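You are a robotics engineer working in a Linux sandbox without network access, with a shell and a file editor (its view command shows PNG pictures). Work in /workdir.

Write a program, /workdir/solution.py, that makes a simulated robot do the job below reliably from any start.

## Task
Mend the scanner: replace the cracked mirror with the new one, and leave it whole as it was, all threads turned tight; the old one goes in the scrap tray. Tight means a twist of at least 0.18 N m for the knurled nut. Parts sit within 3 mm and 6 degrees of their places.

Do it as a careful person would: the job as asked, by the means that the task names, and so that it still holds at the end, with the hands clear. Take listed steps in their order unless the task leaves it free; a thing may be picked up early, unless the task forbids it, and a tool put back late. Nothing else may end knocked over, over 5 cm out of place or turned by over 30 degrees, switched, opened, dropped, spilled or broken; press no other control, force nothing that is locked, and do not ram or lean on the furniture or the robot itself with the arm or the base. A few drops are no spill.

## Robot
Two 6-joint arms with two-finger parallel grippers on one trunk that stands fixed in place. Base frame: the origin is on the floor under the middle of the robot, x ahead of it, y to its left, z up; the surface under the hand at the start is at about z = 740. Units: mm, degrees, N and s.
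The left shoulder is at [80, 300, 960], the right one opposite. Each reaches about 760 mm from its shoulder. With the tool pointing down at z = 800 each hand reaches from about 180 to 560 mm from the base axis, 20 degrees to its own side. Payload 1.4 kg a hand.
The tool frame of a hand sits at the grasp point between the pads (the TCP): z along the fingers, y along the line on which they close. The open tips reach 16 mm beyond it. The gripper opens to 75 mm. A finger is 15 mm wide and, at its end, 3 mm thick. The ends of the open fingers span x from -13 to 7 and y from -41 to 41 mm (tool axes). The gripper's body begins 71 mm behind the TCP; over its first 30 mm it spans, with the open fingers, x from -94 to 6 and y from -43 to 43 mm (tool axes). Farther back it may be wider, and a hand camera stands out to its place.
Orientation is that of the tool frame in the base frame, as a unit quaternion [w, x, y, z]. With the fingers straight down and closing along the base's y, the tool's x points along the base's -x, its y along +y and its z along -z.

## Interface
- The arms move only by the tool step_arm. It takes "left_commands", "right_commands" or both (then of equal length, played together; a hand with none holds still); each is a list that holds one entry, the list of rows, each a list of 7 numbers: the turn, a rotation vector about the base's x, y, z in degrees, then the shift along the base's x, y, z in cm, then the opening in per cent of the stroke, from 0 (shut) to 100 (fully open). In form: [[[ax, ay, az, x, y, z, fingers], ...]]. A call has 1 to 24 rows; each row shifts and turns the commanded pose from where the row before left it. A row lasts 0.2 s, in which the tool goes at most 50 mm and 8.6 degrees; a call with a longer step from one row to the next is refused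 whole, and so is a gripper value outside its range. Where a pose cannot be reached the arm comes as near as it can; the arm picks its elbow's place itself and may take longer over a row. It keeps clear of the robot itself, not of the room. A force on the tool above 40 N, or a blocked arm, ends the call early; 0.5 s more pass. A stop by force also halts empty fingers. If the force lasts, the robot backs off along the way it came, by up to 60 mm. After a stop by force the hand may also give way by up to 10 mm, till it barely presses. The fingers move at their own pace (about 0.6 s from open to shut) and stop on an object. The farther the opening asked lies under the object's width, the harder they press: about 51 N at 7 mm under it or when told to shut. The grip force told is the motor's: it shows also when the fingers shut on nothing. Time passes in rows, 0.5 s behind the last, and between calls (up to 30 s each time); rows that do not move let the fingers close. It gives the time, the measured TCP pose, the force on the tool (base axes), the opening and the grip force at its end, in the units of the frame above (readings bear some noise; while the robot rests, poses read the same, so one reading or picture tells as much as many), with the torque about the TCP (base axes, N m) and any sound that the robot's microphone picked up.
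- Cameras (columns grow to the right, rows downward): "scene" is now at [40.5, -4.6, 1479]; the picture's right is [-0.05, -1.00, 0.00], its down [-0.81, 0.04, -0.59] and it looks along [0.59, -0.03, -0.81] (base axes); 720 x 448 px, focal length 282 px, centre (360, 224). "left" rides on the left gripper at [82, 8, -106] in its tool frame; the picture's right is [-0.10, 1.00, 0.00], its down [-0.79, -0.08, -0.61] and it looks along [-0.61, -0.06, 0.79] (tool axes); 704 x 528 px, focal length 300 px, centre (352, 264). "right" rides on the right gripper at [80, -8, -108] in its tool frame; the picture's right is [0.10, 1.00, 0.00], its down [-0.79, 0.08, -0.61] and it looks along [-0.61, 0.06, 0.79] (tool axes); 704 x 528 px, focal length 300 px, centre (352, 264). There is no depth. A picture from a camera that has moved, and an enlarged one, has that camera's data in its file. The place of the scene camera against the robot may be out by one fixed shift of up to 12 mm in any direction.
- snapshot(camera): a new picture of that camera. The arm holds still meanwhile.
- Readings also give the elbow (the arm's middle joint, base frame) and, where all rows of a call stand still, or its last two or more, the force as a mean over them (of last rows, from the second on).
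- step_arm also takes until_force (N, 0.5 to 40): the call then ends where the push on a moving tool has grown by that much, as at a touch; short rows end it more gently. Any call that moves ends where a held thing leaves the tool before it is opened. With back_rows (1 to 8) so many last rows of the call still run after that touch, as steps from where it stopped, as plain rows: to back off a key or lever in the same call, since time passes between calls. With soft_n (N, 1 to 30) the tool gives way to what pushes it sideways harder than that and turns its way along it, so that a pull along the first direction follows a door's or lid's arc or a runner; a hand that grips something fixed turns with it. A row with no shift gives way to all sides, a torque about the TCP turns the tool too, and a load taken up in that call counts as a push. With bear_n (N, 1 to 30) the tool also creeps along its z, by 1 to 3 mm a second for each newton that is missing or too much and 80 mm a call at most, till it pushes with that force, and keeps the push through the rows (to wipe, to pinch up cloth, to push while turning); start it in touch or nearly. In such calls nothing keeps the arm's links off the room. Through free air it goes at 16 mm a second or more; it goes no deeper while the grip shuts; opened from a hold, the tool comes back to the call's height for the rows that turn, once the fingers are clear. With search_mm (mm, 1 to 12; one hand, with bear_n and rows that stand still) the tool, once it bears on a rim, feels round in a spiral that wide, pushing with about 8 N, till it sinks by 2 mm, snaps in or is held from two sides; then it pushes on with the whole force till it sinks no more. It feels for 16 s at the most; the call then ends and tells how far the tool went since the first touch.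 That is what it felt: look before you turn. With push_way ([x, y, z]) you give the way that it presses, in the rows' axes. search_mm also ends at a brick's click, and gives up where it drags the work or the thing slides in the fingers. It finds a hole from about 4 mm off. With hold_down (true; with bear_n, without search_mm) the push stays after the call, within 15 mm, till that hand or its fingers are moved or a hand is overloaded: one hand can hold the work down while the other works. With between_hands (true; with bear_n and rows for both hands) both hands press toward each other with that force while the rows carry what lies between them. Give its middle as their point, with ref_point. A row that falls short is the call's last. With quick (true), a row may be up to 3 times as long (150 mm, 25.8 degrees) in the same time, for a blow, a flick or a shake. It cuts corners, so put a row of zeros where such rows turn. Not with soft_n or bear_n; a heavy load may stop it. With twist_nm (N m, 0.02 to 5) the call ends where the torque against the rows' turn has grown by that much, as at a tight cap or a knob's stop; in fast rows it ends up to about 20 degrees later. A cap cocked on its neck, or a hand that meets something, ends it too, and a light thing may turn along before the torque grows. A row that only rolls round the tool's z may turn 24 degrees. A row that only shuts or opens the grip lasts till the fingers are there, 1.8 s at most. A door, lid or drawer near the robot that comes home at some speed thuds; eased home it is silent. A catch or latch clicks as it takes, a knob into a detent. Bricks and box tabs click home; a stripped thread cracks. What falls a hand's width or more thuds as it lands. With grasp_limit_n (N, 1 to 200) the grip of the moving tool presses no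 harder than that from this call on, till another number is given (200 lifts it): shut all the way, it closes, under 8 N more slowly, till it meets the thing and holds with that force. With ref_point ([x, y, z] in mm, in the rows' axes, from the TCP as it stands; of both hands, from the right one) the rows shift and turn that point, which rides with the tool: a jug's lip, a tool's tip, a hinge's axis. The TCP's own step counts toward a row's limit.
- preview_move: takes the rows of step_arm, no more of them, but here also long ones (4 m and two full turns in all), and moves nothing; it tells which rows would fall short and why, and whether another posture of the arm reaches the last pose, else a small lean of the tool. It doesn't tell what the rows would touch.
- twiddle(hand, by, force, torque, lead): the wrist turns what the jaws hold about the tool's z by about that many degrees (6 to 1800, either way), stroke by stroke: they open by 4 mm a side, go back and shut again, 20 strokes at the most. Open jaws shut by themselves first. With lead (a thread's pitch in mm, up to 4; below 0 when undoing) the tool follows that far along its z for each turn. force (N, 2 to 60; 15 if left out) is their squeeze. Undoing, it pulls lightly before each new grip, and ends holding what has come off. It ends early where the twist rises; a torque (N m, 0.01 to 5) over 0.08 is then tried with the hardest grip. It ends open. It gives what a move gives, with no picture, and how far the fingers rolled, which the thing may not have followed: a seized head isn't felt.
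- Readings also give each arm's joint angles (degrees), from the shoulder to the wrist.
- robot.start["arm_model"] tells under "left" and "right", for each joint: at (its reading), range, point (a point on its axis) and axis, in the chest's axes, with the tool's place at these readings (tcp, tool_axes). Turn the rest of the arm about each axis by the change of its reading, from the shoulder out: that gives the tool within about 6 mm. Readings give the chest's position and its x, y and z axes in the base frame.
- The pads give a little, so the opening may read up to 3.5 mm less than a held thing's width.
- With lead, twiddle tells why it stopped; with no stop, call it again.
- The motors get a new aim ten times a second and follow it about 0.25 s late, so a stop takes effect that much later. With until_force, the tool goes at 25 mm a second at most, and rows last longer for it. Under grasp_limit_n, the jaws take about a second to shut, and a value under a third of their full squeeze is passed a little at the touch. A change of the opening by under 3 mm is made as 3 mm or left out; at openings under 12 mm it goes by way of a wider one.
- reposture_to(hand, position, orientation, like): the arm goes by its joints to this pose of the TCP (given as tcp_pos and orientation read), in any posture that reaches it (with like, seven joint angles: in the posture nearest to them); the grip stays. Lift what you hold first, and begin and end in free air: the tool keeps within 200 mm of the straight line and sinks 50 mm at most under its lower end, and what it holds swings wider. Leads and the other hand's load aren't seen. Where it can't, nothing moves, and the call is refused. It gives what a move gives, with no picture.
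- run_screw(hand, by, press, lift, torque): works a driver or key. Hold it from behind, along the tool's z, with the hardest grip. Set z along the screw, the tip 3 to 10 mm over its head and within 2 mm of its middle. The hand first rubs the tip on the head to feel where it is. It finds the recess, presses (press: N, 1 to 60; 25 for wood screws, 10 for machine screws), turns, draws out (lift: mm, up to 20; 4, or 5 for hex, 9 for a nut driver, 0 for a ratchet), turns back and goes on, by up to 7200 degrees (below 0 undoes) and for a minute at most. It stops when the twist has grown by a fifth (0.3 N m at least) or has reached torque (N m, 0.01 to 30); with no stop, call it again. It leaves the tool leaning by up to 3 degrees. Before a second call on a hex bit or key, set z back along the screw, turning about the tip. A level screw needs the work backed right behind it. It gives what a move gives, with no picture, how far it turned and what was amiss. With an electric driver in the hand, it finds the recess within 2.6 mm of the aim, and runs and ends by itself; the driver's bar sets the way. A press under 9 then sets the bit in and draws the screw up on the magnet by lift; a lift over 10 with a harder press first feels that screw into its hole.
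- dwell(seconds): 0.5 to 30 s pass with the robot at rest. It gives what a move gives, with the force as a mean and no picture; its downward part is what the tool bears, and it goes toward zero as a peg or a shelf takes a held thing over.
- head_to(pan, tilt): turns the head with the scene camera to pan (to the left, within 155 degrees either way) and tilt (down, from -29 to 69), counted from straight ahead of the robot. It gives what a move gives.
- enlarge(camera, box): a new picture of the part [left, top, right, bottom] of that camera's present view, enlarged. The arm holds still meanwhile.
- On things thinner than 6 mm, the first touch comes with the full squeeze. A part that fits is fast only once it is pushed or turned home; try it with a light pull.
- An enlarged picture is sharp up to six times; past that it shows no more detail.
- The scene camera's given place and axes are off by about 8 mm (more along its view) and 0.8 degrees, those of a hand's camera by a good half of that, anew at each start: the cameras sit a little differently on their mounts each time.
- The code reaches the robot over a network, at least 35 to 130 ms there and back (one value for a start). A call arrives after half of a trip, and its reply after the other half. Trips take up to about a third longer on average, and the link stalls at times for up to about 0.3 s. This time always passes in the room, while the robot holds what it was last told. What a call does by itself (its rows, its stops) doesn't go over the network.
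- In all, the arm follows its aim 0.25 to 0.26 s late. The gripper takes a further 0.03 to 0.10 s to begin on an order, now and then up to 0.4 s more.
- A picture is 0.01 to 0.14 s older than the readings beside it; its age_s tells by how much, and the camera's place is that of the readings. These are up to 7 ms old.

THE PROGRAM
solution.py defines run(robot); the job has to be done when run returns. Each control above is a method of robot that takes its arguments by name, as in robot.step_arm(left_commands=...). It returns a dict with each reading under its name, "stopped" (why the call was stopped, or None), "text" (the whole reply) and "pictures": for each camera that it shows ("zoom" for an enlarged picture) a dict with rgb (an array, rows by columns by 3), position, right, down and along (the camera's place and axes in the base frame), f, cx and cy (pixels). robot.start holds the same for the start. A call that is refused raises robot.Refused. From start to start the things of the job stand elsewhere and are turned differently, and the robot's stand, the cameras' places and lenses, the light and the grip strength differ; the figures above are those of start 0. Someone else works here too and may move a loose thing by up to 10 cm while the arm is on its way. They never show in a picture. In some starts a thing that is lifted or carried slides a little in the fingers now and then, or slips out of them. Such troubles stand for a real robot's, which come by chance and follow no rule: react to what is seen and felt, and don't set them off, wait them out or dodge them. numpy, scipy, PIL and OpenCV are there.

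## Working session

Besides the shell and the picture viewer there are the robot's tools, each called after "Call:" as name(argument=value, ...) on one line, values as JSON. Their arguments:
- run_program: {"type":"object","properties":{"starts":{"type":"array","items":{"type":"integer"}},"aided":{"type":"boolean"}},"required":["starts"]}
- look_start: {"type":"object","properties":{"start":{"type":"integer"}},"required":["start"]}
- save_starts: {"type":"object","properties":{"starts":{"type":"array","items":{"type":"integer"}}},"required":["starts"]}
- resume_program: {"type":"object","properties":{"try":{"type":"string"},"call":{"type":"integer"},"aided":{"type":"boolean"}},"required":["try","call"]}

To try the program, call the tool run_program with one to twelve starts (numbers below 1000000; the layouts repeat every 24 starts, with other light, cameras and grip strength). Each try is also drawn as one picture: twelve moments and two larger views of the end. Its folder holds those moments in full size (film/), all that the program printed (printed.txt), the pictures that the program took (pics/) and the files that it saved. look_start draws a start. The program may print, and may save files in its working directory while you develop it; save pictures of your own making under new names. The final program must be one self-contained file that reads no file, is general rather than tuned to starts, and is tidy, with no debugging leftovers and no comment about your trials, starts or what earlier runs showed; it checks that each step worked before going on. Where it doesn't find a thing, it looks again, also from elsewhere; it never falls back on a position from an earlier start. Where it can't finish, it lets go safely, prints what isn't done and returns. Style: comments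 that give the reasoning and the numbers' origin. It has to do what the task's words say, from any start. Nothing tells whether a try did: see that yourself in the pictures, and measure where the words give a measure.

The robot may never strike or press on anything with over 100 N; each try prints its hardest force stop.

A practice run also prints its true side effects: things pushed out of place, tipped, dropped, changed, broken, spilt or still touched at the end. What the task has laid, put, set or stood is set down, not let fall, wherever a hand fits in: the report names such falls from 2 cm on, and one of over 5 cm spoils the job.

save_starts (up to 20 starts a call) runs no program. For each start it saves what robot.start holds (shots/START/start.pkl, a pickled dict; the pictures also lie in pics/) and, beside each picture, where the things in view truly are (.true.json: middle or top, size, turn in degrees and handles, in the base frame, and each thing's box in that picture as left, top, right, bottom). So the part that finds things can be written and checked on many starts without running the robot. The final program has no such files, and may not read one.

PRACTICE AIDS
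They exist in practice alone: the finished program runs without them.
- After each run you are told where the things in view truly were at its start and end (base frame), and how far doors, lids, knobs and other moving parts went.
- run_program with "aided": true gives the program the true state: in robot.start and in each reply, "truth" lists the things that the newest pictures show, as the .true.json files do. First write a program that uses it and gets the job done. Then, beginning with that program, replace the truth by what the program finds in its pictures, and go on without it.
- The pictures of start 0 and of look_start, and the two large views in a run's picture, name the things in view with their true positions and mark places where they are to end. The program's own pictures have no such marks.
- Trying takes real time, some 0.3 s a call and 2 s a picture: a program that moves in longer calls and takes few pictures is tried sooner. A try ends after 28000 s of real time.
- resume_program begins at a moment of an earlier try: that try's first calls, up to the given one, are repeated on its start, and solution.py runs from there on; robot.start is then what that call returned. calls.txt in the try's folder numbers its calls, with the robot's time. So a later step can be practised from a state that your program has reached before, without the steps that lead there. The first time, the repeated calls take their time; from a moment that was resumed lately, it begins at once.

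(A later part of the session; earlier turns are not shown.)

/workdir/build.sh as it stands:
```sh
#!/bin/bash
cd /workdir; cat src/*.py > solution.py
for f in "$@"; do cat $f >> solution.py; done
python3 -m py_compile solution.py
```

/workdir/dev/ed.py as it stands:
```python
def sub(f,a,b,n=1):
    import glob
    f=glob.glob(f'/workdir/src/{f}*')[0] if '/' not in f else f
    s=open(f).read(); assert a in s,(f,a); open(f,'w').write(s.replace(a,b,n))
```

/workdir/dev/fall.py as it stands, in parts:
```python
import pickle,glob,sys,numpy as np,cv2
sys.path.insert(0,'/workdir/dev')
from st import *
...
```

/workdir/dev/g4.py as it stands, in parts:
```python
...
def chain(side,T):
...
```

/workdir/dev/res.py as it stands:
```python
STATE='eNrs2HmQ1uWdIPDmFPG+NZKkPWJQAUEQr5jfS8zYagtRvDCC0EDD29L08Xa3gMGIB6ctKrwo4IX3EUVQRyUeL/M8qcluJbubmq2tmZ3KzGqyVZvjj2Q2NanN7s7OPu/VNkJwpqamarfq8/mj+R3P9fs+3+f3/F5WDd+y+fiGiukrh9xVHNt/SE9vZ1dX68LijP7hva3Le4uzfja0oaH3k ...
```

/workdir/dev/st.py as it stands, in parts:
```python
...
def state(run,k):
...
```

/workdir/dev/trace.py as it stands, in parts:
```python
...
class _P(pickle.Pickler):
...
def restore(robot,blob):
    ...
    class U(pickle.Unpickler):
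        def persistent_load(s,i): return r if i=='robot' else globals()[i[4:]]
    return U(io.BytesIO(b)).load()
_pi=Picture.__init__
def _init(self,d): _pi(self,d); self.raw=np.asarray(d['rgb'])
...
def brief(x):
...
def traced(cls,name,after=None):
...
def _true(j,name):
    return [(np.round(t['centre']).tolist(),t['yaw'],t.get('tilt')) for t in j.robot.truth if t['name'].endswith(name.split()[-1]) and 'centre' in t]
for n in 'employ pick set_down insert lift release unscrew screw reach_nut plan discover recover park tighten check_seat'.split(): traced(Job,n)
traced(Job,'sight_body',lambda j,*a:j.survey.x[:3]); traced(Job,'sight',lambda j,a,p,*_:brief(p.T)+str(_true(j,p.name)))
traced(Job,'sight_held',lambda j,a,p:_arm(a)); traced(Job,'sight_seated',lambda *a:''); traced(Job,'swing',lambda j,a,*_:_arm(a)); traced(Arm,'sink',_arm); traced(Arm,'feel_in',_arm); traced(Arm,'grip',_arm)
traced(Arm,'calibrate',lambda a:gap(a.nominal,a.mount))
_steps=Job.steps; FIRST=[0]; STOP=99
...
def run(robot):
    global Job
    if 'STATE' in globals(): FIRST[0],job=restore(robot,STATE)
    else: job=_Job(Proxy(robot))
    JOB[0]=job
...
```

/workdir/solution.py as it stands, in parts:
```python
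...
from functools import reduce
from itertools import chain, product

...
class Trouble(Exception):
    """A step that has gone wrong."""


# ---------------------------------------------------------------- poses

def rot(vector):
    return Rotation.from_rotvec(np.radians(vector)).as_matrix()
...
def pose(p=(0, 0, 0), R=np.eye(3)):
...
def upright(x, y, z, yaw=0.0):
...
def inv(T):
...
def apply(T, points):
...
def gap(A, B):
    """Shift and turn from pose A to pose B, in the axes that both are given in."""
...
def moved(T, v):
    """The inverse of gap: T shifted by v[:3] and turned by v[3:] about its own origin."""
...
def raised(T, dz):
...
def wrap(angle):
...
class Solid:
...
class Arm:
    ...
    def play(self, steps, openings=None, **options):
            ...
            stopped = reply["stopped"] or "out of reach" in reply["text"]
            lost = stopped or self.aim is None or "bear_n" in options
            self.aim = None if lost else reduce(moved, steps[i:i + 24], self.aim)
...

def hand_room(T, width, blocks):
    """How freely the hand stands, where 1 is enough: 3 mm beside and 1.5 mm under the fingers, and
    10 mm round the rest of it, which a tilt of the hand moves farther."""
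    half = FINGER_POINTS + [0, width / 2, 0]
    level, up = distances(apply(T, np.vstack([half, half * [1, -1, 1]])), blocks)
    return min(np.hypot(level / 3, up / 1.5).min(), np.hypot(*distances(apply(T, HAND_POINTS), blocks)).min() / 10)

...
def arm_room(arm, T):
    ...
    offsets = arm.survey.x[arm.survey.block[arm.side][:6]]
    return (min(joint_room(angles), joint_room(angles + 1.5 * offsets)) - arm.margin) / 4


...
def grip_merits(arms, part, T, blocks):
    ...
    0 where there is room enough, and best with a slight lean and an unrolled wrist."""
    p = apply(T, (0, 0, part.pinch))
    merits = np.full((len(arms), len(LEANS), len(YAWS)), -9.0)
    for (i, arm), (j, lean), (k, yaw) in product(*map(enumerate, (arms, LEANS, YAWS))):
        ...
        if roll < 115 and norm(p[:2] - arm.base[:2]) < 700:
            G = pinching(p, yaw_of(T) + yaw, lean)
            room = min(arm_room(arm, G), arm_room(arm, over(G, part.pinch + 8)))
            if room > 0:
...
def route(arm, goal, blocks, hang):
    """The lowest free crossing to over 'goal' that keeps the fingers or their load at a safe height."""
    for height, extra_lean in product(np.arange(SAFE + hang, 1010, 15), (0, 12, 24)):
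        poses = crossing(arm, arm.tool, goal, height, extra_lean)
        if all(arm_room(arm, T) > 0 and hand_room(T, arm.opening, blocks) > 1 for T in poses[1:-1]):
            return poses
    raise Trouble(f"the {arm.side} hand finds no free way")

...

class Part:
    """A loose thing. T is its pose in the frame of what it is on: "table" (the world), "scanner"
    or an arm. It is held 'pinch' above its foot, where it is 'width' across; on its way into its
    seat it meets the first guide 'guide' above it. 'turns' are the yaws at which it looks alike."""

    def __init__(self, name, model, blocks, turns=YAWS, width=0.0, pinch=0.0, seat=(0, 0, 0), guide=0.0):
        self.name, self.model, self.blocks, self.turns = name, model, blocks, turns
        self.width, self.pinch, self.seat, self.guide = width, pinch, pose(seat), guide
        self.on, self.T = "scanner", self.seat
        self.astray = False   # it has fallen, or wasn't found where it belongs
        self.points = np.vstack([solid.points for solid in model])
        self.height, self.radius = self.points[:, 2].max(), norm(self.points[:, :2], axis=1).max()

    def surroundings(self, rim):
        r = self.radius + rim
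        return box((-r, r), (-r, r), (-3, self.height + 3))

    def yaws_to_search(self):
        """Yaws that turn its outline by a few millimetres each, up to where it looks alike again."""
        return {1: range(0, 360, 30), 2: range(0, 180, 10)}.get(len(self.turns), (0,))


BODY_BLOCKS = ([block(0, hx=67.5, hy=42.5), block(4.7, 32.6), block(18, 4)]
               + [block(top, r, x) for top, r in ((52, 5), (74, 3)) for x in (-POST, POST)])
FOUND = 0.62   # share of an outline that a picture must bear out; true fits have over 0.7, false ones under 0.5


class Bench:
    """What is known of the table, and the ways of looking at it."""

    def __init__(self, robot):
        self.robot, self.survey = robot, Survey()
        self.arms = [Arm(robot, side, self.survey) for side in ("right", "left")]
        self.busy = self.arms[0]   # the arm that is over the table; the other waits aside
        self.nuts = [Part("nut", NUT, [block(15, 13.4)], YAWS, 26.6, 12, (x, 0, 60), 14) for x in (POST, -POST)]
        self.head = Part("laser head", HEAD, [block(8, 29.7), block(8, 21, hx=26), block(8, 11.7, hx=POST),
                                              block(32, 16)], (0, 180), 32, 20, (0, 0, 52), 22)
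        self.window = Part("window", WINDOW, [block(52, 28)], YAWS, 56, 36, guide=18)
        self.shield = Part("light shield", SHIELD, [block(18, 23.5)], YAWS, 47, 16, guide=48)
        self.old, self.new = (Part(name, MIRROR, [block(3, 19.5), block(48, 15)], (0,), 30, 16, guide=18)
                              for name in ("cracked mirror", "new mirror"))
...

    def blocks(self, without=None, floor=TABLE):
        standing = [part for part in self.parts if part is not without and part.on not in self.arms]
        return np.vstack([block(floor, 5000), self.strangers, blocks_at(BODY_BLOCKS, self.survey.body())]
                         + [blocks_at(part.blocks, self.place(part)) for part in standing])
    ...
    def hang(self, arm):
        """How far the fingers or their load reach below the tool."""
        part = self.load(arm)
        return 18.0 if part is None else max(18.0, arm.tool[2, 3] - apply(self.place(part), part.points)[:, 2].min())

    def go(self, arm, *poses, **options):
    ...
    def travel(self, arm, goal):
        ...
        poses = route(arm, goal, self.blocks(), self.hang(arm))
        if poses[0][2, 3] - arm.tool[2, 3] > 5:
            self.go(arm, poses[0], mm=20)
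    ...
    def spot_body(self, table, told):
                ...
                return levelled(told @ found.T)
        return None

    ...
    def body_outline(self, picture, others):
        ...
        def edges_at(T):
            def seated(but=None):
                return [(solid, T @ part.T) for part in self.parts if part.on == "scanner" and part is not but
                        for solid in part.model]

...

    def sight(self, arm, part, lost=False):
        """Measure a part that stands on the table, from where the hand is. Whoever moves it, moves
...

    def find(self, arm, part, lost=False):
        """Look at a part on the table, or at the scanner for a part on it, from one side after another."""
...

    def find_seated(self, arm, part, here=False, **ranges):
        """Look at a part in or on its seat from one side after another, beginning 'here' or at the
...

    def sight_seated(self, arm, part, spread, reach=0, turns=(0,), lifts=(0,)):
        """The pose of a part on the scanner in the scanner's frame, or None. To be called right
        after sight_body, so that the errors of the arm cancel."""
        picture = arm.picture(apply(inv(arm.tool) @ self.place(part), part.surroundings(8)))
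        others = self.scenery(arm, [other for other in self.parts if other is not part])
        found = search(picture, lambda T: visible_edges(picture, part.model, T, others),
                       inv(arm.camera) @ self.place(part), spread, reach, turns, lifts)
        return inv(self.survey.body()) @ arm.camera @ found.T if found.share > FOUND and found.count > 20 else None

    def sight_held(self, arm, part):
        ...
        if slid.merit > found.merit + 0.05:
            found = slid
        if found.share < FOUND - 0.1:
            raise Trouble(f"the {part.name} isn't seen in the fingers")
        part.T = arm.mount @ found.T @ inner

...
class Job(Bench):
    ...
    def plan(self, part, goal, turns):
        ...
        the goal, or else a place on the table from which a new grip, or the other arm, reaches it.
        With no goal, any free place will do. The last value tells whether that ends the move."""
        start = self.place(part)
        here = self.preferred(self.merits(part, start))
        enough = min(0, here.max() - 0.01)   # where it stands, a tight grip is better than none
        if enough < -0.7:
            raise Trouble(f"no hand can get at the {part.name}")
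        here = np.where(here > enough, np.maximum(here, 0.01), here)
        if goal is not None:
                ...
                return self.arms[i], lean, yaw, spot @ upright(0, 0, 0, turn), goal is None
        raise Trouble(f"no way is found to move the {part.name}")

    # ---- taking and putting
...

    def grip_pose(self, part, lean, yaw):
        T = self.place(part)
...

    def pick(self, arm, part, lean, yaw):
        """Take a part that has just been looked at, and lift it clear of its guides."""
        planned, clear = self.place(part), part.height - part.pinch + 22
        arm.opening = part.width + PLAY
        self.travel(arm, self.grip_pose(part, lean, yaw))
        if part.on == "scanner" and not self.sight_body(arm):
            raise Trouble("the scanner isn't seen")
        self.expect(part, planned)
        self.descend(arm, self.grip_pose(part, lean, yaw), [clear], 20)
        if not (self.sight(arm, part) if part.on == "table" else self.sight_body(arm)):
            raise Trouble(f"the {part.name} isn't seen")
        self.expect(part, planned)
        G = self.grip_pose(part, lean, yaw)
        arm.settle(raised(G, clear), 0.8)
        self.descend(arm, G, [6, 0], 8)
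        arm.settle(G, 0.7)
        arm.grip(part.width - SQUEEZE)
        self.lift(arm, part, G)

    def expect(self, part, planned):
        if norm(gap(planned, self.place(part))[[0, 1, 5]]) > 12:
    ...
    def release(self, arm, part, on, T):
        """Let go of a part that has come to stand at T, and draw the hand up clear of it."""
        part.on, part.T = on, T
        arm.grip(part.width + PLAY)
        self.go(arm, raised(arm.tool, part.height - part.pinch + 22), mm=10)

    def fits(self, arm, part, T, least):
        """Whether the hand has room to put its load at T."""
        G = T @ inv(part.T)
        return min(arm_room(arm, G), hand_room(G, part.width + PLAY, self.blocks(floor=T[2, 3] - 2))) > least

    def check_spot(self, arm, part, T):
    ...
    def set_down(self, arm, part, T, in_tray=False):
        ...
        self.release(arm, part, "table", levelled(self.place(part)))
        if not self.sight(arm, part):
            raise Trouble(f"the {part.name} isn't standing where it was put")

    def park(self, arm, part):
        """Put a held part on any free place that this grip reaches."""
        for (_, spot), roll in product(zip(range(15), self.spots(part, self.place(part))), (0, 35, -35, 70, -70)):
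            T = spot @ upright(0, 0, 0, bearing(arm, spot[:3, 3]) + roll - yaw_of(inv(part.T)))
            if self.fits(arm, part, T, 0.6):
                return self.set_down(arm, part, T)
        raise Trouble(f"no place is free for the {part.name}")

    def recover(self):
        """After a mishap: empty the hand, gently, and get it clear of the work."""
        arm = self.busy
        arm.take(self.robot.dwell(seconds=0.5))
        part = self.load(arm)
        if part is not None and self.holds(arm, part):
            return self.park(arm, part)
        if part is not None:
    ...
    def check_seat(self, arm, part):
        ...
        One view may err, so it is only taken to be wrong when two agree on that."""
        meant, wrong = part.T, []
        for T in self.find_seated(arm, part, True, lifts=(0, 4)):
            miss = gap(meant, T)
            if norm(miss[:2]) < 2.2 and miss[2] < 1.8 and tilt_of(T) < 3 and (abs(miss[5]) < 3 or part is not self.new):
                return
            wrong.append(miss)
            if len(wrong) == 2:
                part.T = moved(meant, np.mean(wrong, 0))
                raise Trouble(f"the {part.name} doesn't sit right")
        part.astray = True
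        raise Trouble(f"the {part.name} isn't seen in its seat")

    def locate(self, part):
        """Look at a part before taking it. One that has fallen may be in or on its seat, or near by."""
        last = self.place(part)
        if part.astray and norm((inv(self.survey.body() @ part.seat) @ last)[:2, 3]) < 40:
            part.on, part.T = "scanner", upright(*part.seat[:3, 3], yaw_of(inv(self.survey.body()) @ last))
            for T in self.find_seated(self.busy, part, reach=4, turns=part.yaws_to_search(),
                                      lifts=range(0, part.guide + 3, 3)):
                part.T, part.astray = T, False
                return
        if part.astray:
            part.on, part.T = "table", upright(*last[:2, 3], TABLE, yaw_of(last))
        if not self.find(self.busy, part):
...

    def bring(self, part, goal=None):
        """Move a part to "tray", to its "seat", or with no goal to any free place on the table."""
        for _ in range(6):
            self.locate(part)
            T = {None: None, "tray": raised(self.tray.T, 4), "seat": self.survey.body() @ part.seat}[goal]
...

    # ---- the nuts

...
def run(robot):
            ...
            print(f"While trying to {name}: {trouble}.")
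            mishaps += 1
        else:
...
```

```bash
cd /workdir && cat > /tmp/e2.py <<'E'
import sys; sys.path.insert(0,'/workdir/dev')
from ed import sub
def between(f,a,b,new):
    import glob
    f=glob.glob(f'/workdir/src/{f}*')[0]; s=open(f).read(); i=s.index(a); j=s.index(b,i+1) if b else len(s); open(f,'w').write(s[:i]+new+s[j:])
sub('10','import chain, product','import chain, islice, product')
sub('10','''    """A step that has gone wrong."""
''','''    """A step that has gone wrong."""


class Lost(Trouble):
    """The whole table has been searched in vain."""
''')
between('60','class Part:','BODY_BLOCKS =','''class Part:
    """A loose thing. T is its pose in the frame of what it is on: "table" (the world), "scanner"
    or an arm. It is held 'pinch' above its foot, where it is 'width' across; on its way into its
    seat it meets the first guide 'guide' above it. 'turns' are the yaws at which it looks alike.
    'rests' are the other ways in which it can lie (tilt, spin); it is then held 'waist' up its axis."""

    def __init__(self, name, model, blocks, turns=YAWS, width=0, pinch=0, seat=(0, 0, 0), guide=0, rests=(), waist=0):
        self.name, self.seat, self.guide, self.rests, self.waist = name, pose(seat), guide, [(0, 0), *rests], waist
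        self.on, self.T = "scanner", self.seat
        self.astray = False   # it has fallen, or wasn't found where it belongs
        self.standing = model, blocks, turns, width, pinch
        self.lay(0, 0)

    def lay(self, tilt, spin):
        """A part that has fallen over is dealt with as an upright thing of another shape: spun about
        its axis and tipped about y, with the place where it is held over the origin."""
        self.model, self.blocks, self.turns, self.width, self.pinch = self.standing
        self.points, self.lie, self.tipped = np.vstack([solid.points for solid in self.model]), np.eye(4), tilt > 0
        if self.tipped:
            # On its back, the laser head offers only the rim of its plate.
            waist, self.width = (4, 59.4) if self.model is HEAD and tilt == 180 else (self.waist, self.width)
            lie = pose(R=rot([0, tilt, 0]) @ rot([0, 0, spin])) @ pose((0, 0, -waist))
            self.pinch = -apply(lie, self.points)[:, 2].min()
            self.lie, self.turns = raised(lie, self.pinch), self.turns if tilt == 180 else (0,)
            self.model = [Solid(apply(self.lie, solid.points), solid.colour, solid.traced) for solid in self.model]
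            self.points = apply(self.lie, self.points)
        self.height, self.radius = self.points[:, 2].max(), norm(self.points[:, :2], axis=1).max()
        if self.tipped:
            self.blocks = [block(self.height, self.radius)]

    def lay_at(self, T):
        """Take it as lying on the table with its standing shape at T."""
        tilt, yaw, spin = tilt_of(T), *np.degrees(np.arctan2([T[1, 2], T[2, 1]], [T[0, 2], -T[2, 0]]))
        if not 7 < tilt < 160:
            tilt, yaw, spin = 180 * (tilt > 90), yaw_of(T), 0
        self.lay(tilt, spin)
        self.on, self.T = "table", upright(*(T @ inv(self.lie))[:3, 3], yaw)

    def surroundings(self, rim):
        r = self.radius + rim
        return box((-r, r), (-r, r), (-3, self.height + 3))

    def yaws_to_search(self):
        """Yaws that turn its outline by a few millimetres each, up to where it looks alike again."""
        return range(0, 360 // len(self.turns), 30 if self.radius < 30 else 10)

    def grip(self, T, yaw, lean):
        """The tool pose that holds it at T, with the fingertips 2 mm above its foot at least."""
        G = pinching(apply(T, (0, 0, self.pinch)), yaw_of(T) + yaw, lean)
        return raised(G, max(0, T[2, 3] + 2 - apply(G, FINGER)[:, 2].min()))

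    def clear_of(self, G, share=1.0):
        """A grip drawn back clear of it: straight up, or along the fingers, which a tipped part may overhang."""
        return G @ pose((0, 0, -60 * share)) if self.tipped else raised(G, (self.height - self.pinch + 22) * share)


''')
between('60','        self.nuts = [Part(','        walls = ','''        # The rests follow from the shapes. Window and shield are alike at both ends.
        self.nuts = [Part("nut", NUT, [block(15, 13.4)], YAWS, 26.6, 12, (x, 0, 60), 14,
                          [(180, 0), (90, 0), (36, 0)], 9.8) for x in (POST, -POST)]
        plate = [block(8, 29.7), block(8, 21, hx=26), block(8, 11.7, hx=POST)]
        self.head = Part("laser head", HEAD, plate + [block(32, 16)], (0, 180), 32, 20, (0, 0, 52), 22,
                         [(180, 0), (122, 80), (122, 100)], 25)
        self.window = Part("window", WINDOW, [block(52, 28)], YAWS, 56, 36, (0, 0, 0), 18, [(90, 0)], 26)
        self.shield = Part("light shield", SHIELD, [block(18, 23.5)], YAWS, 47, 16, (0, 0, 0), 48, [(90, 0)], 9)
        self.old, self.new = (Part(name, MIRROR, [block(3, 19.5), block(48, 15)], (0,), 30, 16, (0, 0, 0), 18,
                                   [(138, 90)] + [(98, spin) for spin in range(0, 360, 45)], 19)
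                              for name in ("cracked mirror", "new mirror"))
''')
sub('60','''    def blocks(self, without=None, floor=TABLE):
        standing = [part for part in self.parts if part is not without and part.on not in self.arms]
''','''    def besides(self, part):
        """The other parts, as far as it is known where they are."""
        return [other for other in self.parts if other is not part and not other.astray]

    def blocks(self, without=None, floor=TABLE):
        standing = [part for part in self.besides(without) if part.on not in self.arms]
''')
sub('60','''        """How far the fingers or their load reach below the tool."""
        part = self.load(arm)
        return 18.0 if part is None else max(18.0, arm.tool[2, 3] - apply(self.place(part), part.points)[:, 2].min())
''','''        """How far the fingers or their load reach below the tool. A tipped load is turned on the
        way, and a part that is astray may lie on top of the scanner."""
        part = self.load(arm)
        if part is None:
            return 18.0 + 15 * any(other.astray for other in self.parts)
        points = apply(self.place(part), part.points) - arm.tool[:3, 3]
        return max(18.0, norm(points, axis=1).max() if part.tipped else -points[:, 2].min())
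''')
sub('60','''for part in self.parts if part.on == "scanner" and part is not but
                        for solid in part.model]''','''for part in self.besides(but) if part.on == "scanner"
                        for solid in part.model]''')
between('60','    def sight(self, arm, part, lost=False):','    def find(self','''    def view(self, arm, part, T, rim):
        """A picture of the surroundings of a part at T, and a function for its outline in it."""
        picture = arm.picture(apply(inv(arm.tool) @ T, part.surroundings(rim)))
        others = self.scenery(arm, self.besides(part))
        return picture, lambda T: visible_edges(picture, part.model, T, others)

    def vacant(self, part, camera):
        """A test of poses in a camera's frame, that no part stands there which might be taken for this one."""
        taken = [self.place(other)[:3, 3] for other in self.besides(part)
                 if other.name == part.name or other.on == "table" and self.tray not in (part, other)]
        return lambda T: all(norm((camera @ T)[:3, 3] - p) > 22 for p in taken)

    def sight(self, arm, part, lost=False):
        """Measure a part that stands on the table, from where the hand is. Whoever moves it, moves
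        it by 100 mm at most."""
        def attempt(reach, turns):
            tilt = 0.3 if not part.tipped and part.T[2, 3] < TABLE + 15 else 3
            found = search(*self.view(arm, part, part.T, reach), inv(arm.camera) @ part.T, [4, 4, 2, tilt, tilt, 10],
                           reach, turns, allowed=self.vacant(part, arm.camera))
            if found.share < FOUND or found.count < 25:
                return False
            part.T = levelled(arm.camera @ found.T)
            return True

        if not lost and attempt(10, (0,)):
            return True
        return attempt(120, part.yaws_to_search()) and attempt(10, part.yaws_to_search())

    def examine(self, part, p, reach, lifts=(0,)):
        """Look round p from three sides for a part, however it lies. The best fit of each rest in
        each view is put to all views, and the one that most points bear out and fewest deny wins."""
        part.lay(0, 0)
        views = [(*self.view(self.busy, part, pose(p), reach + 10), self.busy.camera)
                 for _ in islice(self.viewpoints(self.busy, p), 3)]
        candidates = []
        for rest, (picture, edges_at, camera) in product(part.rests, views):
            part.lay(*rest)
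            found = search(picture, edges_at, inv(camera) @ pose(p), [4, 4, 3, 4, 4, 10], reach,
                           part.yaws_to_search(), lifts, allowed=self.vacant(part, camera))
            fits = [fit(*view[:2], inv(view[2]) @ camera @ found.T, [2] * 6, (4, 3, 3)) for view in views]
            if sum(one.share > FOUND and one.count > 20 for one in fits) >= 2:
                score = sum(one.count * (2 - 1 / one.share) for one in fits if one.count)
                candidates.append((score, camera @ found.T @ part.lie))
        if candidates:
            part.lay_at(max(candidates, key=lambda candidate: candidate[0])[1])
        return bool(candidates)

    def hunt(self, part):
        """Search for a part that has fallen, outward from where it was last known: at all heights on
        the scanner, and on the table in tiles that overlap."""
        last, part.astray = self.place(part)[:3, 3] * [1, 1, 0], True
        table = self.map.place(np.argwhere(self.map.room() > 20))
        areas = [(p, 120, (0,)) for p in last + grid((800, 200), (800, 200), (0, 1)) + [0, 0, TABLE]
                 if norm(table - p, axis=1).min() < 100]
        areas.append((self.survey.body()[:3, 3], 75, range(0, 85, 12)))
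        for p, reach, lifts in sorted(areas, key=lambda area: norm((area[0] - last)[:2]) - 100 * (area[1] < 100)):
            away, arm = min(((norm((p - arm.base)[:2]) - 200 * (arm is self.busy), arm) for arm in self.arms),
                            key=lambda option: option[0])
            if norm((p - arm.base)[:2]) < 750:
                self.employ(arm)
                if self.examine(part, p, reach, lifts) and self.examine(part, part.T[:3, 3], 15):
                    break
        else:
            raise Lost(f"the {part.name} is nowhere to be seen")
        part.astray, T = False, inv(self.survey.body()) @ part.T
        if not part.tipped and norm((T - part.seat)[:2, 3]) < 4 and T[2, 3] > part.seat[2, 3] - 4:
            part.on, part.T = "scanner", upright(*part.seat[:2, 3], max(T[2, 3], part.seat[2, 3]), yaw_of(T))

''')
sub('60','''        picture = arm.picture(apply(inv(arm.tool) @ self.place(part), part.surroundings(8)))
        others = self.scenery(arm, [other for other in self.parts if other is not part])
        found = search(picture, lambda T: visible_edges(picture, part.model, T, others),
                       inv(arm.camera) @ self.place(part), spread, reach, turns, lifts)
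''','''        found = search(*self.view(arm, part, self.place(part), 8), inv(arm.camera) @ self.place(part),
                       spread, 0, turns, lifts)
''')
sub('60','def sight_seated(self, arm, part, spread, reach=0, turns=(0,), lifts=(0,)):','def sight_seated(self, arm, part, spread, turns=(0,), lifts=(0,)):')
between('60','    def find_seated(','    def sight_seated(','')
sub('60','''            found = slid
''','''            found = slid
        if found.share < FOUND - 0.1:
            found = attempt(24, range(-60, 61, 4))
''')
# planning
sub('50','''def hand_room(T, width, blocks):''','''# The trunk, seen from above. The robot refuses to bring a hand within 130 mm of it.
TRUNK = np.array([block(920, hx=40, hy=360)])


def fingers(width):
    half = FINGER_POINTS + [0, width / 2, 0]
    return np.vstack([half, half * [1, -1, 1]])


def hand_room(T, width, blocks):''')
sub('50','''    half = FINGER_POINTS + [0, width / 2, 0]
    level, up = distances(apply(T, np.vstack([half, half * [1, -1, 1]])), blocks)
''','''    level, up = distances(apply(T, fingers(width)), blocks)
''')
sub('50','''    return (min(joint_room(angles), joint_room(angles + 1.5 * offsets)) - arm.margin) / 4
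''','''    trunk = np.hypot(*distances(apply(T, HAND_POINTS), TRUNK)).min()
    return (min(joint_room(angles), joint_room(angles + 1.5 * offsets), (trunk - 110) / 5) - arm.margin) / 4
''')
sub('50','''    p = apply(T, (0, 0, part.pinch))
    merits =''','''    p = T[:3, 3]
    merits =''')
sub('50','G = pinching(p, yaw_of(T) + yaw, lean)\n            room','G = part.grip(T, yaw, lean)\n            room')
sub('50','''    """The lowest free crossing to over 'goal' that keeps the fingers or their load at a safe height."""
    for height, extra_lean in product(np.arange(SAFE + hang, 1010, 15), (0, 12, 24)):
        poses = crossing(arm, arm.tool, goal, height, extra_lean)
        if all(arm_room(arm, T) > 0 and hand_room''','''    """The lowest free crossing to over 'goal' that keeps the fingers or their load at a safe height.
    An arm that is already at a limit may stay as near to it on its way out."""
    least = min(0, arm_room(arm, arm.tool) - 0.2)
    for height, extra_lean in product(np.arange(SAFE + hang, 1030, 15), (0, 12, 24)):
        poses = crossing(arm, arm.tool, goal, height, extra_lean)
        if all(arm_room(arm, T) > least and hand_room''')
sub('40','''            lost = stopped or self.aim is None''','''            if "out of reach" in reply["text"]:
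                self.margin = min(self.margin + 2, 6)
            lost = stopped or self.aim is None''')
# job
sub('70','''        With no goal, any free place will do. The last value tells whether that ends the move."""
        start = self.place(part)
        here = self.preferred(self.merits(part, start))
        enough = min(0, here.max() - 0.01)   # where it stands, a tight grip is better than none
        if enough < -0.7:
            raise Trouble(f"no hand can get at the {part.name}")
''','''        With no goal, any free place will do. The last value tells whether that ends the move."""
        start = self.place(part)
        here = self.preferred(self.merits(part, start))
        enough = min(0, here.max() - 0.01)   # where it stands, a tight grip is better than none
        if part.tipped or enough < -0.5:
            return self.rescue(part)
''')
sub('70','''        raise Trouble(f"no way is found to move the {part.name}")
''','''        return self.rescue(part)

    def rescue(self, part):
        """As plan, with no place chosen yet, for a part that has fallen over or into a corner. It is
        taken with the hand leant one way, to be put down with the hand leant the other way. The table
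        leaves room for 40 degrees each; from there the part topples upright, or is taken again."""
        T, options = self.place(part), []
        blocks = self.blocks(part, min(TABLE, T[2, 3]))
        yaws = (0, 180) if part.tipped and len(part.turns) <= 2 else YAWS
        for arm, lean, yaw in product(self.arms, range(-55, 56, 5), yaws):
            G = part.grip(T, yaw, lean)
            path = G, part.clear_of(G), over(part.clear_of(G), 18), over(G, part.radius + 10)
            room = min(arm_room(arm, P) for P in path)
            if room > 0.3:
                room = min(room, *(hand_room(P, part.width + PLAY, blocks) for P in path[:2]))
                closed = apply(inv(T) @ G, fingers(part.width + 4))
                if room > 0.3 and min(solid.distance(closed) for solid in part.model) > 1:
                    tilt = max(abs(lean_of(inv(T @ part.lie) @ G)) - 40, 0)
                    cost = tilt + 60 * max(1 - room, 0) - 2 * min(room, 3) + 8 * (arm is not self.busy)
                    options.append((cost, arm, lean, yaw))
        if not options:
            raise Trouble(f"no hand can get at the {part.name}")
        return *min(options, key=lambda option: option[0])[1:], None, False
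''')
between('70','    def grip_pose(self','    def expect(','''    def pick(self, arm, part, lean, yaw):
        """Take a part that has just been looked at, and lift it clear of its guides."""
        planned, arm.opening = self.place(part), part.width + PLAY
        self.travel(arm, part.clear_of(part.grip(planned, yaw, lean)))
        if part.on == "scanner" and not self.sight_body(arm):
            raise Trouble("the scanner isn't seen")
        self.expect(part, planned)
        self.go(arm, part.clear_of(part.grip(self.place(part), yaw, lean)), mm=20)
        if not (self.sight(arm, part) if part.on == "table" else self.sight_body(arm)):
            raise Trouble(f"the {part.name} isn't seen")
        self.expect(part, planned)
        G = part.grip(self.place(part), yaw, lean)
        arm.settle(part.clear_of(G), 0.8)
        for share in (0.2, 0):
            self.go(arm, part.clear_of(G, share), mm=8)
        arm.settle(G, 0.7)
        arm.grip(part.width - SQUEEZE)
        self.lift(arm, part, G)

''')
sub('70','''        """Let go of a part that has come to stand at T, and draw the hand up clear of it."""''','''        """Let go of a part that has come to stand at T, and draw the hand clear of it."""''')
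sub('70','self.go(arm, raised(arm.tool, part.height - part.pinch + 22), mm=10)','self.go(arm, part.clear_of(arm.tool), mm=10)')
sub('70','''        G = T @ inv(part.T)
        return min(arm_room(arm, G), hand_room(G, part.width + PLAY, self.blocks(floor=T[2, 3] - 2))) > least
''','''        G, blocks = T @ inv(part.T), self.blocks(floor=apply(T, part.points)[:, 2].min() - 2)
        return arm_room(arm, G) > least and hand_room(G, part.width + PLAY, blocks) > least
''')
sub('70','''        if not self.sight(arm, part):
            raise Trouble(f"the {part.name} isn't standing where it was put")
''','''        part.astray = part.tipped or not self.sight(arm, part)
''')
between('70','    def park(self','    def recover(','''    def park(self, arm, part):
        """Put a held part on any free place that this grip reaches, as nearly upright as the hand can lean."""
        best = lean_of(inv(part.T @ part.lie))
        leans = sorted([best, *range(-70, 71, 5)], key=lambda lean: abs(wrap(lean - best)))
        spots = [spot[:3, 3] for spot in islice(self.spots(part, self.place(part)), 20)]
        for lean, p, roll in product(leans, spots, (0, 35, -35, 70, -70, 95, -95)):
            G = tool_pose(p, bearing(arm, p) + roll, lean)
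            points = apply(G @ part.T, part.points)
            G = pose(p - [*points.mean(0)[:2], points[:, 2].min()]) @ G
            if self.fits(arm, part, G @ part.T, 0.8) and route(arm, G, self.blocks(), self.hang(arm)) and all(
                    arm_room(arm, T) > 0.5 for T in (over(G, self.hang(arm)), part.clear_of(G))):
                return self.set_down(arm, part, G @ part.T)
        raise Trouble(f"no place is free for the {part.name}")

''')
sub('50','''    raise Trouble(f"the {arm.side} hand finds no free way")''','''    return None''')
sub('60','''        if poses[0][2, 3] - arm.tool[2, 3] > 5:''','''        if poses is None:
            raise Trouble(f"the {arm.side} hand finds no free way")
        if poses[0][2, 3] - arm.tool[2, 3] > 5:''')
between('70','        meant, wrong = part.T, []','    def bring(','''        meant, wrong = part.T, []
        for _ in chain([None], self.viewpoints(arm, apply(self.place(part), (0, 0, part.height / 2)))):
            T = self.sight_seated(arm, part, [0.8, 0.8, 2, 1.5, 1.5, 8], lifts=(0, 4)) if self.sight_body(arm) else None
            if T is None:
                continue
            miss = gap(meant, T)
            if norm(miss[:2]) < 2.2 and miss[2] < 1.8 and tilt_of(T) < 3 and (abs(miss[5]) < 3 or part is not self.new):
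                return
            wrong.append(miss)
            if len(wrong) == 2:
                part.T = moved(meant, np.mean(wrong, 0))
                raise Trouble(f"the {part.name} doesn't sit right")
        part.astray = True
        raise Trouble(f"the {part.name} isn't seen in its seat")

    def locate(self, part):
        """Look at a part before taking it, and search for it if it isn't there."""
        if part.astray or not self.find(self.busy, part):
            if part.on == "scanner" and not part.astray:
                raise Trouble("the scanner is lost")
            self.hunt(part)

''')
between('70','        for _ in range(6):\n            self.locate(part)','    # ---- the nuts','''        for _ in range(10):
            self.locate(part)
            T = {None: None, "tray": raised(self.tray.T, 4), "seat": self.survey.body() @ part.seat}[goal]
            body = self.survey.body()
            arm, lean, yaw, T, last = self.plan(part, T, part.turns if goal == "seat" else YAWS)
            if arm is not self.busy:
                self.employ(arm)
                continue
            self.pick(arm, part, lean, yaw)
            if T is None:
                self.park(arm, part)
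            elif last and goal == "seat":
                self.insert(arm, part, inv(body) @ T, THREAD * (part in self.nuts))
                self.check_seat(arm, part)
            else:
                self.set_down(arm, part, T, last and goal == "tray")
            if last and not part.astray:
                return
        raise Trouble(f"the {part.name} can't be brought to its place")

''')
sub('90','            mishaps += 1','            mishaps += 4 if isinstance(trouble, Lost) else 1')
E
python3 /tmp/e2.py && ./build.sh && python3 -m pyflakes solution.py 2>/dev/null; awk 'length>120{print FILENAME": "FNR": "length}' src/*.py; wc -l solution.py
```

```text
src/60_bench.py: 198: 128
src/60_bench.py: 253: 121
src/70_job.py: 39: 121
1701 solution.py
```

```bash
cd /workdir && python3 - <<'E'
import sys; sys.path.insert(0,'/workdir/dev')
from ed import sub
f='/workdir/dev/trace.py'
sub(f,'''    return U(io.BytesIO(b)).load()
''','''    k,old=U(io.BytesIO(b)).load(); new=_Job(r)
    new.survey.__dict__.update(old.survey.__dict__); m={}
    for a,o in zip(new.arms,old.arms): a.__dict__.update({x:v for x,v in o.__dict__.items() if x!='survey'}); m[id(o)]=a
    al=lambda j:j.nuts+[j.head,j.window,j.shield,j.old,j.new,j.tray]
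    for p,o in zip(al(new),al(old)):
        if hasattr(o,'lie') and o.tipped: p.lay_at(o.lie)
        p.on,p.T,p.seat,p.astray=m.get(id(o.on),o.on),o.T,o.seat,o.astray; m[id(o)]=p
    new.parts=[m[id(o)] for o in old.parts]; new.busy=m[id(old.busy)]; new.map,new.strangers=old.map,old.strangers
    return k,new
''')
sub(f,"    if 'STATE' in globals(): FIRST[0],job=restore(robot,STATE)\n","""    global STOP
    if 'STATES' in globals():
        FIRST[0],job=restore(robot,STATES[min(STATES,key=lambda k:norm(np.array(k)-robot.start['right_tcp_pos']-np.array(robot.start['left_tcp_pos'])))]); JOB[0]=job
        if AHEAD: STOP=FIRST[0]+AHEAD
        if job.load(job.busy): job.recover()
""")
sub(f,"park tighten check_seat'","park tighten check_seat hunt examine rescue'")
sub(f,"traced(Arm,'calibrate'","traced(Part,'lay_at',lambda p,T:brief(p.T)+' tilt %.0f pinch %.1f '%(tilt_of(p.lie),p.pinch)+str(_true(JOB[0],p.name)))\ntraced(Arm,'calibrate'")
E
cat > dev/mkres.py <<'E'
"""python3 dev/mkres.py AHEAD RUN:K RUN:K ... -> dev/res.py (AHEAD = number of steps to run, 0 = all)"""
import sys,base64,zlib,pickle,glob
sys.path.insert(0,'/workdir/dev')
from st import *
S={}
for a in sys.argv[2:]:
    run,k=a.split(':'); f=glob.glob(f'/workdir/runs/{run}*/state_{k}.pkl')[0]; b=open(f,'rb').read(); j=state(run,k)
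    S[tuple(float(x) for x in j.arms[0].reading[:3,3]+j.arms[1].reading[:3,3])]=base64.b64encode(b).decode()
    print(f.split('/')[-2],k,'call',pickle.loads(zlib.decompress(b))[0],len(b))
open('/workdir/dev/res.py','w').write(f'\nAHEAD={sys.argv[1]}\nSTATES={S!r}\n')
E
python3 dev/mkres.py 1 028_start72:drop2 028_start73:drop3 028_start79:drop3 028_start77:drop4 028_start74:drop1 028_start75:drop2 028_start76:drop3 028_start72:drop3 028_start78:drop1 028_start79:drop1 028_start83:drop6 028_start79:drop4 028_start81:drop1 028_start80:drop1 028_start77:drop3 028_start83:drop3 028_start76:drop1 028_start73:drop4 && ./build.sh dev/trace.py dev/res.py && ls -la solution.py
```

```text
028_start72 drop2 call 258 40756
028_start73 drop3 call 271 41115
028_start79 drop3 call 343 41223
028_start77 drop4 call 463 41026
028_start74 drop1 call 120 40685
028_start75 drop2 call 272 40960
028_start76 drop3 call 317 41241
028_start72 drop3 call 301 40872
028_start78 drop1 call 141 41384
028_start79 drop1 call 128 40957
028_start83 drop6 call 462 41589
028_start79 drop4 call 382 41267
028_start81 drop1 call 127 41168
028_start80 drop1 call 129 41172
028_start77 drop3 call 424 40890
028_start83 drop3 call 310 41295
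028_start76 drop1 call 141 41061
028_start73 drop4 call 314 41244
-rw-r--r-- 1 agent agent 1081688 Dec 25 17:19 solution.py
```

Call:
resume_program(try="028_start72", call=258, aided=true)

```text
start 72: the program ran to its end; ended at 2276 s after 400 calls; force stops 0; side effects: none; picture: runs/030_start72/film.png
truly, at the start (base frame, mm): scanner body middle [504.0, -289.0, 800.0], turned -83.0 degrees; mirror middle [650.0, -280.0, 764.0], turned 129.0 degrees; light shield middle [504.0, -289.0, 795.0], turned -83.0 degrees; scanner window middle [504.0, -289.0, 812.0], turned -83.0 degrees; laser head middle [504.0, -289.0, 854.0], turned -83.0 degrees; knurled nut middle [498.0, -238.0, 854.0], turned -83.0 degrees; knurled nut middle [511.0, -341.0, 854.0], turned -83.0 degrees; cracked mirror middle [504.0, -289.0, 810.0], turned -83.0 degrees; scan scrap top [562.0, -98.0, 744.0], turned -106.0 degrees; scrap tray middle [562.0, -98.0, 755.0], turned -106.0 degrees
truly, at the end (base frame, mm): scanner body middle [504.0, -289.0, 800.0], turned -83.0 degrees; mirror middle [650.0, -280.0, 764.0], turned 129.0 degrees; light shield middle [504.0, -289.0, 795.0], turned -83.0 degrees; scanner window middle [503.0, -289.0, 812.0], turned -83.0 degrees; laser head middle [504.0, -289.0, 854.0], turned -83.0 degrees; knurled nut middle [440.0, -173.0, 747.0], turned 104.0 degrees; knurled nut middle [434.0, -510.0, 753.0], turned -29.0 degrees; cracked mirror middle [504.0, -289.0, 810.0], turned -83.0 degrees; scan scrap top [562.0, -98.0, 744.0], turned -106.0 degrees
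While trying to take a nut off: the nut is nowhere to be seen.
While trying to take a nut off: the nut is nowhere to be seen.
Not done: take a nut off; take the laser head off; take the window off; take the light shield off; see which way the mirror faces; put the cracked mirror in the scrap tray; fit the new mirror; fit the light shield; fit the window; fit the laser head; put a nut on and turn it tight; put a nut on and turn it tight.
calls 658 t 2275.6
```

```bash
cd /workdir; grep -v "fit#" runs/030_start72/trace.txt | cut -c1-210 | head -70
```

```text
> recover call 258 t 0
 < grip 32.6  = None F[-2.4  0.4 -0.4] Tz 0.01 w 32.5
=== step 2 take a nut off call 261 t 516.0
> hunt nut call 261 t 516.0
 > employ right call 261 t 516.0
 > examine nut [ 478.4 -400.4  740. 120 (0) call 261 t 516.0
  < lay_at [443.4 -507.9 752.7 y1.9 t178.2]  = None [442.9 -507.9 737.9 y1.9 t0.0] tilt 180 pinch 5.1 [([440.0, -173.0, 747.0], 104.0, 0), ([446.0, -512.0, 747.0], -33.0, 180)]
 < examine nut [ 478.4 -400.4  740. 120 (0)  = True 
 > examine nut [ 442.9 -507.9  737. 15 call 271 t 528.9
  < lay_at [443.7 -508.2 755.1 y-3.0 t178.7]  = None [443.6 -507.9 740.3 y-3.0 t0.0] tilt 180 pinch 5.1 [([440.0, -173.0, 747.0], 104.0, 0), ([446.0, -512.0, 747.0], -33.0, 180)]
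 < examine nut [ 442.9 -507.9  737. 15  = True 
< sight right nut False  = True [442.6 -508.0 741.1 y-9.2 t0.0][([440.0, -173.0, 747.0], 104.0, 0), ([446.0, -512.0, 747.0], -33.0, 180)]
> plan nut None range(0, 360, 10) call 283 t 571.2
 > rescue nut call 283 t 571.2
 < rescue nut  = (right 45 0 None False) 
< plan nut None range(0, 360, 10)  = (right 45 0 None False) 
> pick right nut 45 0 call 283 t 571.2
 < sight right nut  = True [443.8 -507.0 740.4 y-9.7 t0.0][([440.0, -173.0, 747.0], 104.0, 0), ([446.0, -512.0, 747.0], -33.0, 180)]
 < grip 21.1  = None F[-0.3 -0.3 -0.1] Tz -0.03 w 25.5
 > lift right nut [437.2 -505.9 757.8 y-9.7 t135.0] call 292 t 589.3
  < sight_held right nut  = None F[ 0.9 -0.3 -2.7] Tz 0.01 w 25.5 part-in-body [-162.    84.1  -96.2    1.2    0.9 -107.2]
> park right nut call 295 t 592.2
 > set_down right nut [440.3 -502.2 753.1 y-124.3 t85.9] call 295 t 592.2
  < sight_held right nut  = None F[ 2.6 -3.5 -0.7] Tz -0.01 w 25.5 part-in-body [-158.1   87.9   59.   -99.2   37.5  106.4]
  < sink 10 4  = False F[-1.9  0.9  7.7] Tz -0.26 w 25.5 part-in-body [-156.7   85.5  -91.   -99.5   37.7  105.2]
  > release right nut table [441.3 -501.3 755.0 y-124.5 t0.0] call 304 t 612.2
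   < grip 38.6  = None F[-2.3 -0.7  8.4] Tz -0.40 w 38.2
> hunt nut call 306 t 615.9
 > employ right call 306 t 615.9
 > examine nut [ 441.3 -501.3  740. 120 (0) call 306 t 615.9
 < examine nut [ 441.3 -501.3  740. 120 (0)  = False 
 > employ right call 317 t 635.4
 > examine nut [ 499.4 -283.4  786. 75 range(0, 85, 12) call 317 t 635.4
 < examine nut [ 499.4 -283.4  786. 75 range(0, 85, 12)  = False 
 > employ right call 326 t 679.1
 > examine nut [ 241.3 -501.3  740. 120 (0) call 326 t 679.1
 < examine nut [ 241.3 -501.3  740. 120 (0)  = False 
 > employ right call 335 t 724.0
 > examine nut [ 441.3 -701.3  740. 120 (0) call 335 t 724.0
 < examine nut [ 441.3 -701.3  740. 120 (0)  = False 
 > employ right call 344 t 768.1
 > examine nut [ 441.3 -301.3  740. 120 (0) call 344 t 768.1
 < examine nut [ 441.3 -301.3  740. 120 (0)  = False 
 > employ right call 354 t 815.0
 > examine nut [ 641.3 -501.3  740. 120 (0) call 354 t 815.0
 < examine nut [ 641.3 -501.3  740. 120 (0)  = False 
 > employ right call 363 t 859.2
 > examine nut [ 241.3 -701.3  740. 120 (0) call 363 t 859.2
 < examine nut [ 241.3 -701.3  740. 120 (0)  = False 
 > employ right call 372 t 904.3
 > examine nut [ 241.3 -301.3  740. 120 (0) call 372 t 904.3
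 < examine nut [ 241.3 -301.3  740. 120 (0)  = False 
 > employ right call 382 t 953.2
 > examine nut [ 641.3 -701.3  740. 120 (0) call 382 t 953.2
 < examine nut [ 641.3 -701.3  740. 120 (0)  = False 
 > employ right call 386 t 990.9
 > examine nut [ 641.3 -301.3  740. 120 (0) call 386 t 990.9
 < examine nut [ 641.3 -301.3  740. 120 (0)  = False 
 > employ right call 395 t 1020.3
 > examine nut [ 441.3 -101.3  740. 120 (0) call 395 t 1020.3
 < examine nut [ 441.3 -101.3  740. 120 (0)  = False 
 > employ right call 404 t 1065.4
 > examine nut [ 241.3 -101.3  740. 120 (0) call 404 t 1065.4
 < examine nut [ 241.3 -101.3  740. 120 (0)  = False 
 > employ right call 413 t 1110.5
 > examine nut [ 641.3 -101.3  740. 120 (0) call 413 t 1110.5
 < examine nut [ 641.3 -101.3  740. 120 (0)  = False 
 > employ right call 422 t 1156.0
 > examine nut [441.3  98.7 740. ] 120 (0) call 422 t 1156.0
 < examine nut [441.3  98.7 740. ] 120 (0)  = False 
```

```bash
cd /workdir && awk '/examine nut \[ 441.3 -501.3/{c++} c==1' runs/030_start72/trace.txt | cut -c1-120 | head -16; N=$(awk '/examine nut \[ 441.3 -501.3/{c++} c==1' runs/030_start72/trace.txt | grep -o 'fit#[0-9]*' | sed -n '7,9p' | tr -d 'fit#'); python3 dev/mont.py 3 0.9 $(for n in $N; do printf "runs/030_start72/fit_%04d.jpg " $n; done)
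```

```text
 > examine nut [ 441.3 -501.3  740. 120 (0) call 306 t 615.9
      fit#31 reach 120 n 21 share 0.51 [-11.   -0.1  -0.2   1.8   1.2   0.6] 1.7s
      fit#32 reach 120 n 16 share 0.40 [-9.1 -1.5 -0.   0.3 -0.8 -0.2] 1.1s
      fit#33 reach 120 n 17 share 0.42 [-8.5 -3.3 -0.8 -0.5  1.2 -0.9] 1.2s
      fit#34 reach 120 n 29 share 0.57 [-9.   1.8  0.4  2.6  0.3  0.1] 1.6s
      fit#35 reach 120 n 24 share 0.47 [-7.1 -0.3 -0.2 -4.5 -1.4  0.4] 1.4s
      fit#36 reach 120 n 17 share 0.35 [-10.1  -5.5  -0.8   1.5  -0.5   0.2] 1.3s
      fit#37 reach 120 n 21 share 0.72 [-11.6   1.5  -0.3   0.4  -1.9  33. ] 3.2s
      fit#38 reach 120 n 25 share 0.61 [ -1.4  -0.3   0.1  -0.9  -4.1 -24.2] 3.6s
      fit#39 reach 120 n 25 share 0.58 [ -9.4   1.    0.3  -1.9  -0.8 -95.2] 3.8s
      fit#40 reach 120 n 24 share 0.71 [-15.8   2.5   0.1   0.7   2.6 -28.6] 3.3s
      fit#41 reach 120 n 17 share 0.65 [ 14.3 126.5   1.   -1.2   4.5  29.4] 2.9s
      fit#42 reach 120 n 18 share 0.47 [-8.4 -6.8 -0.5  1.7 -0.7 -8.2] 3.1s
```

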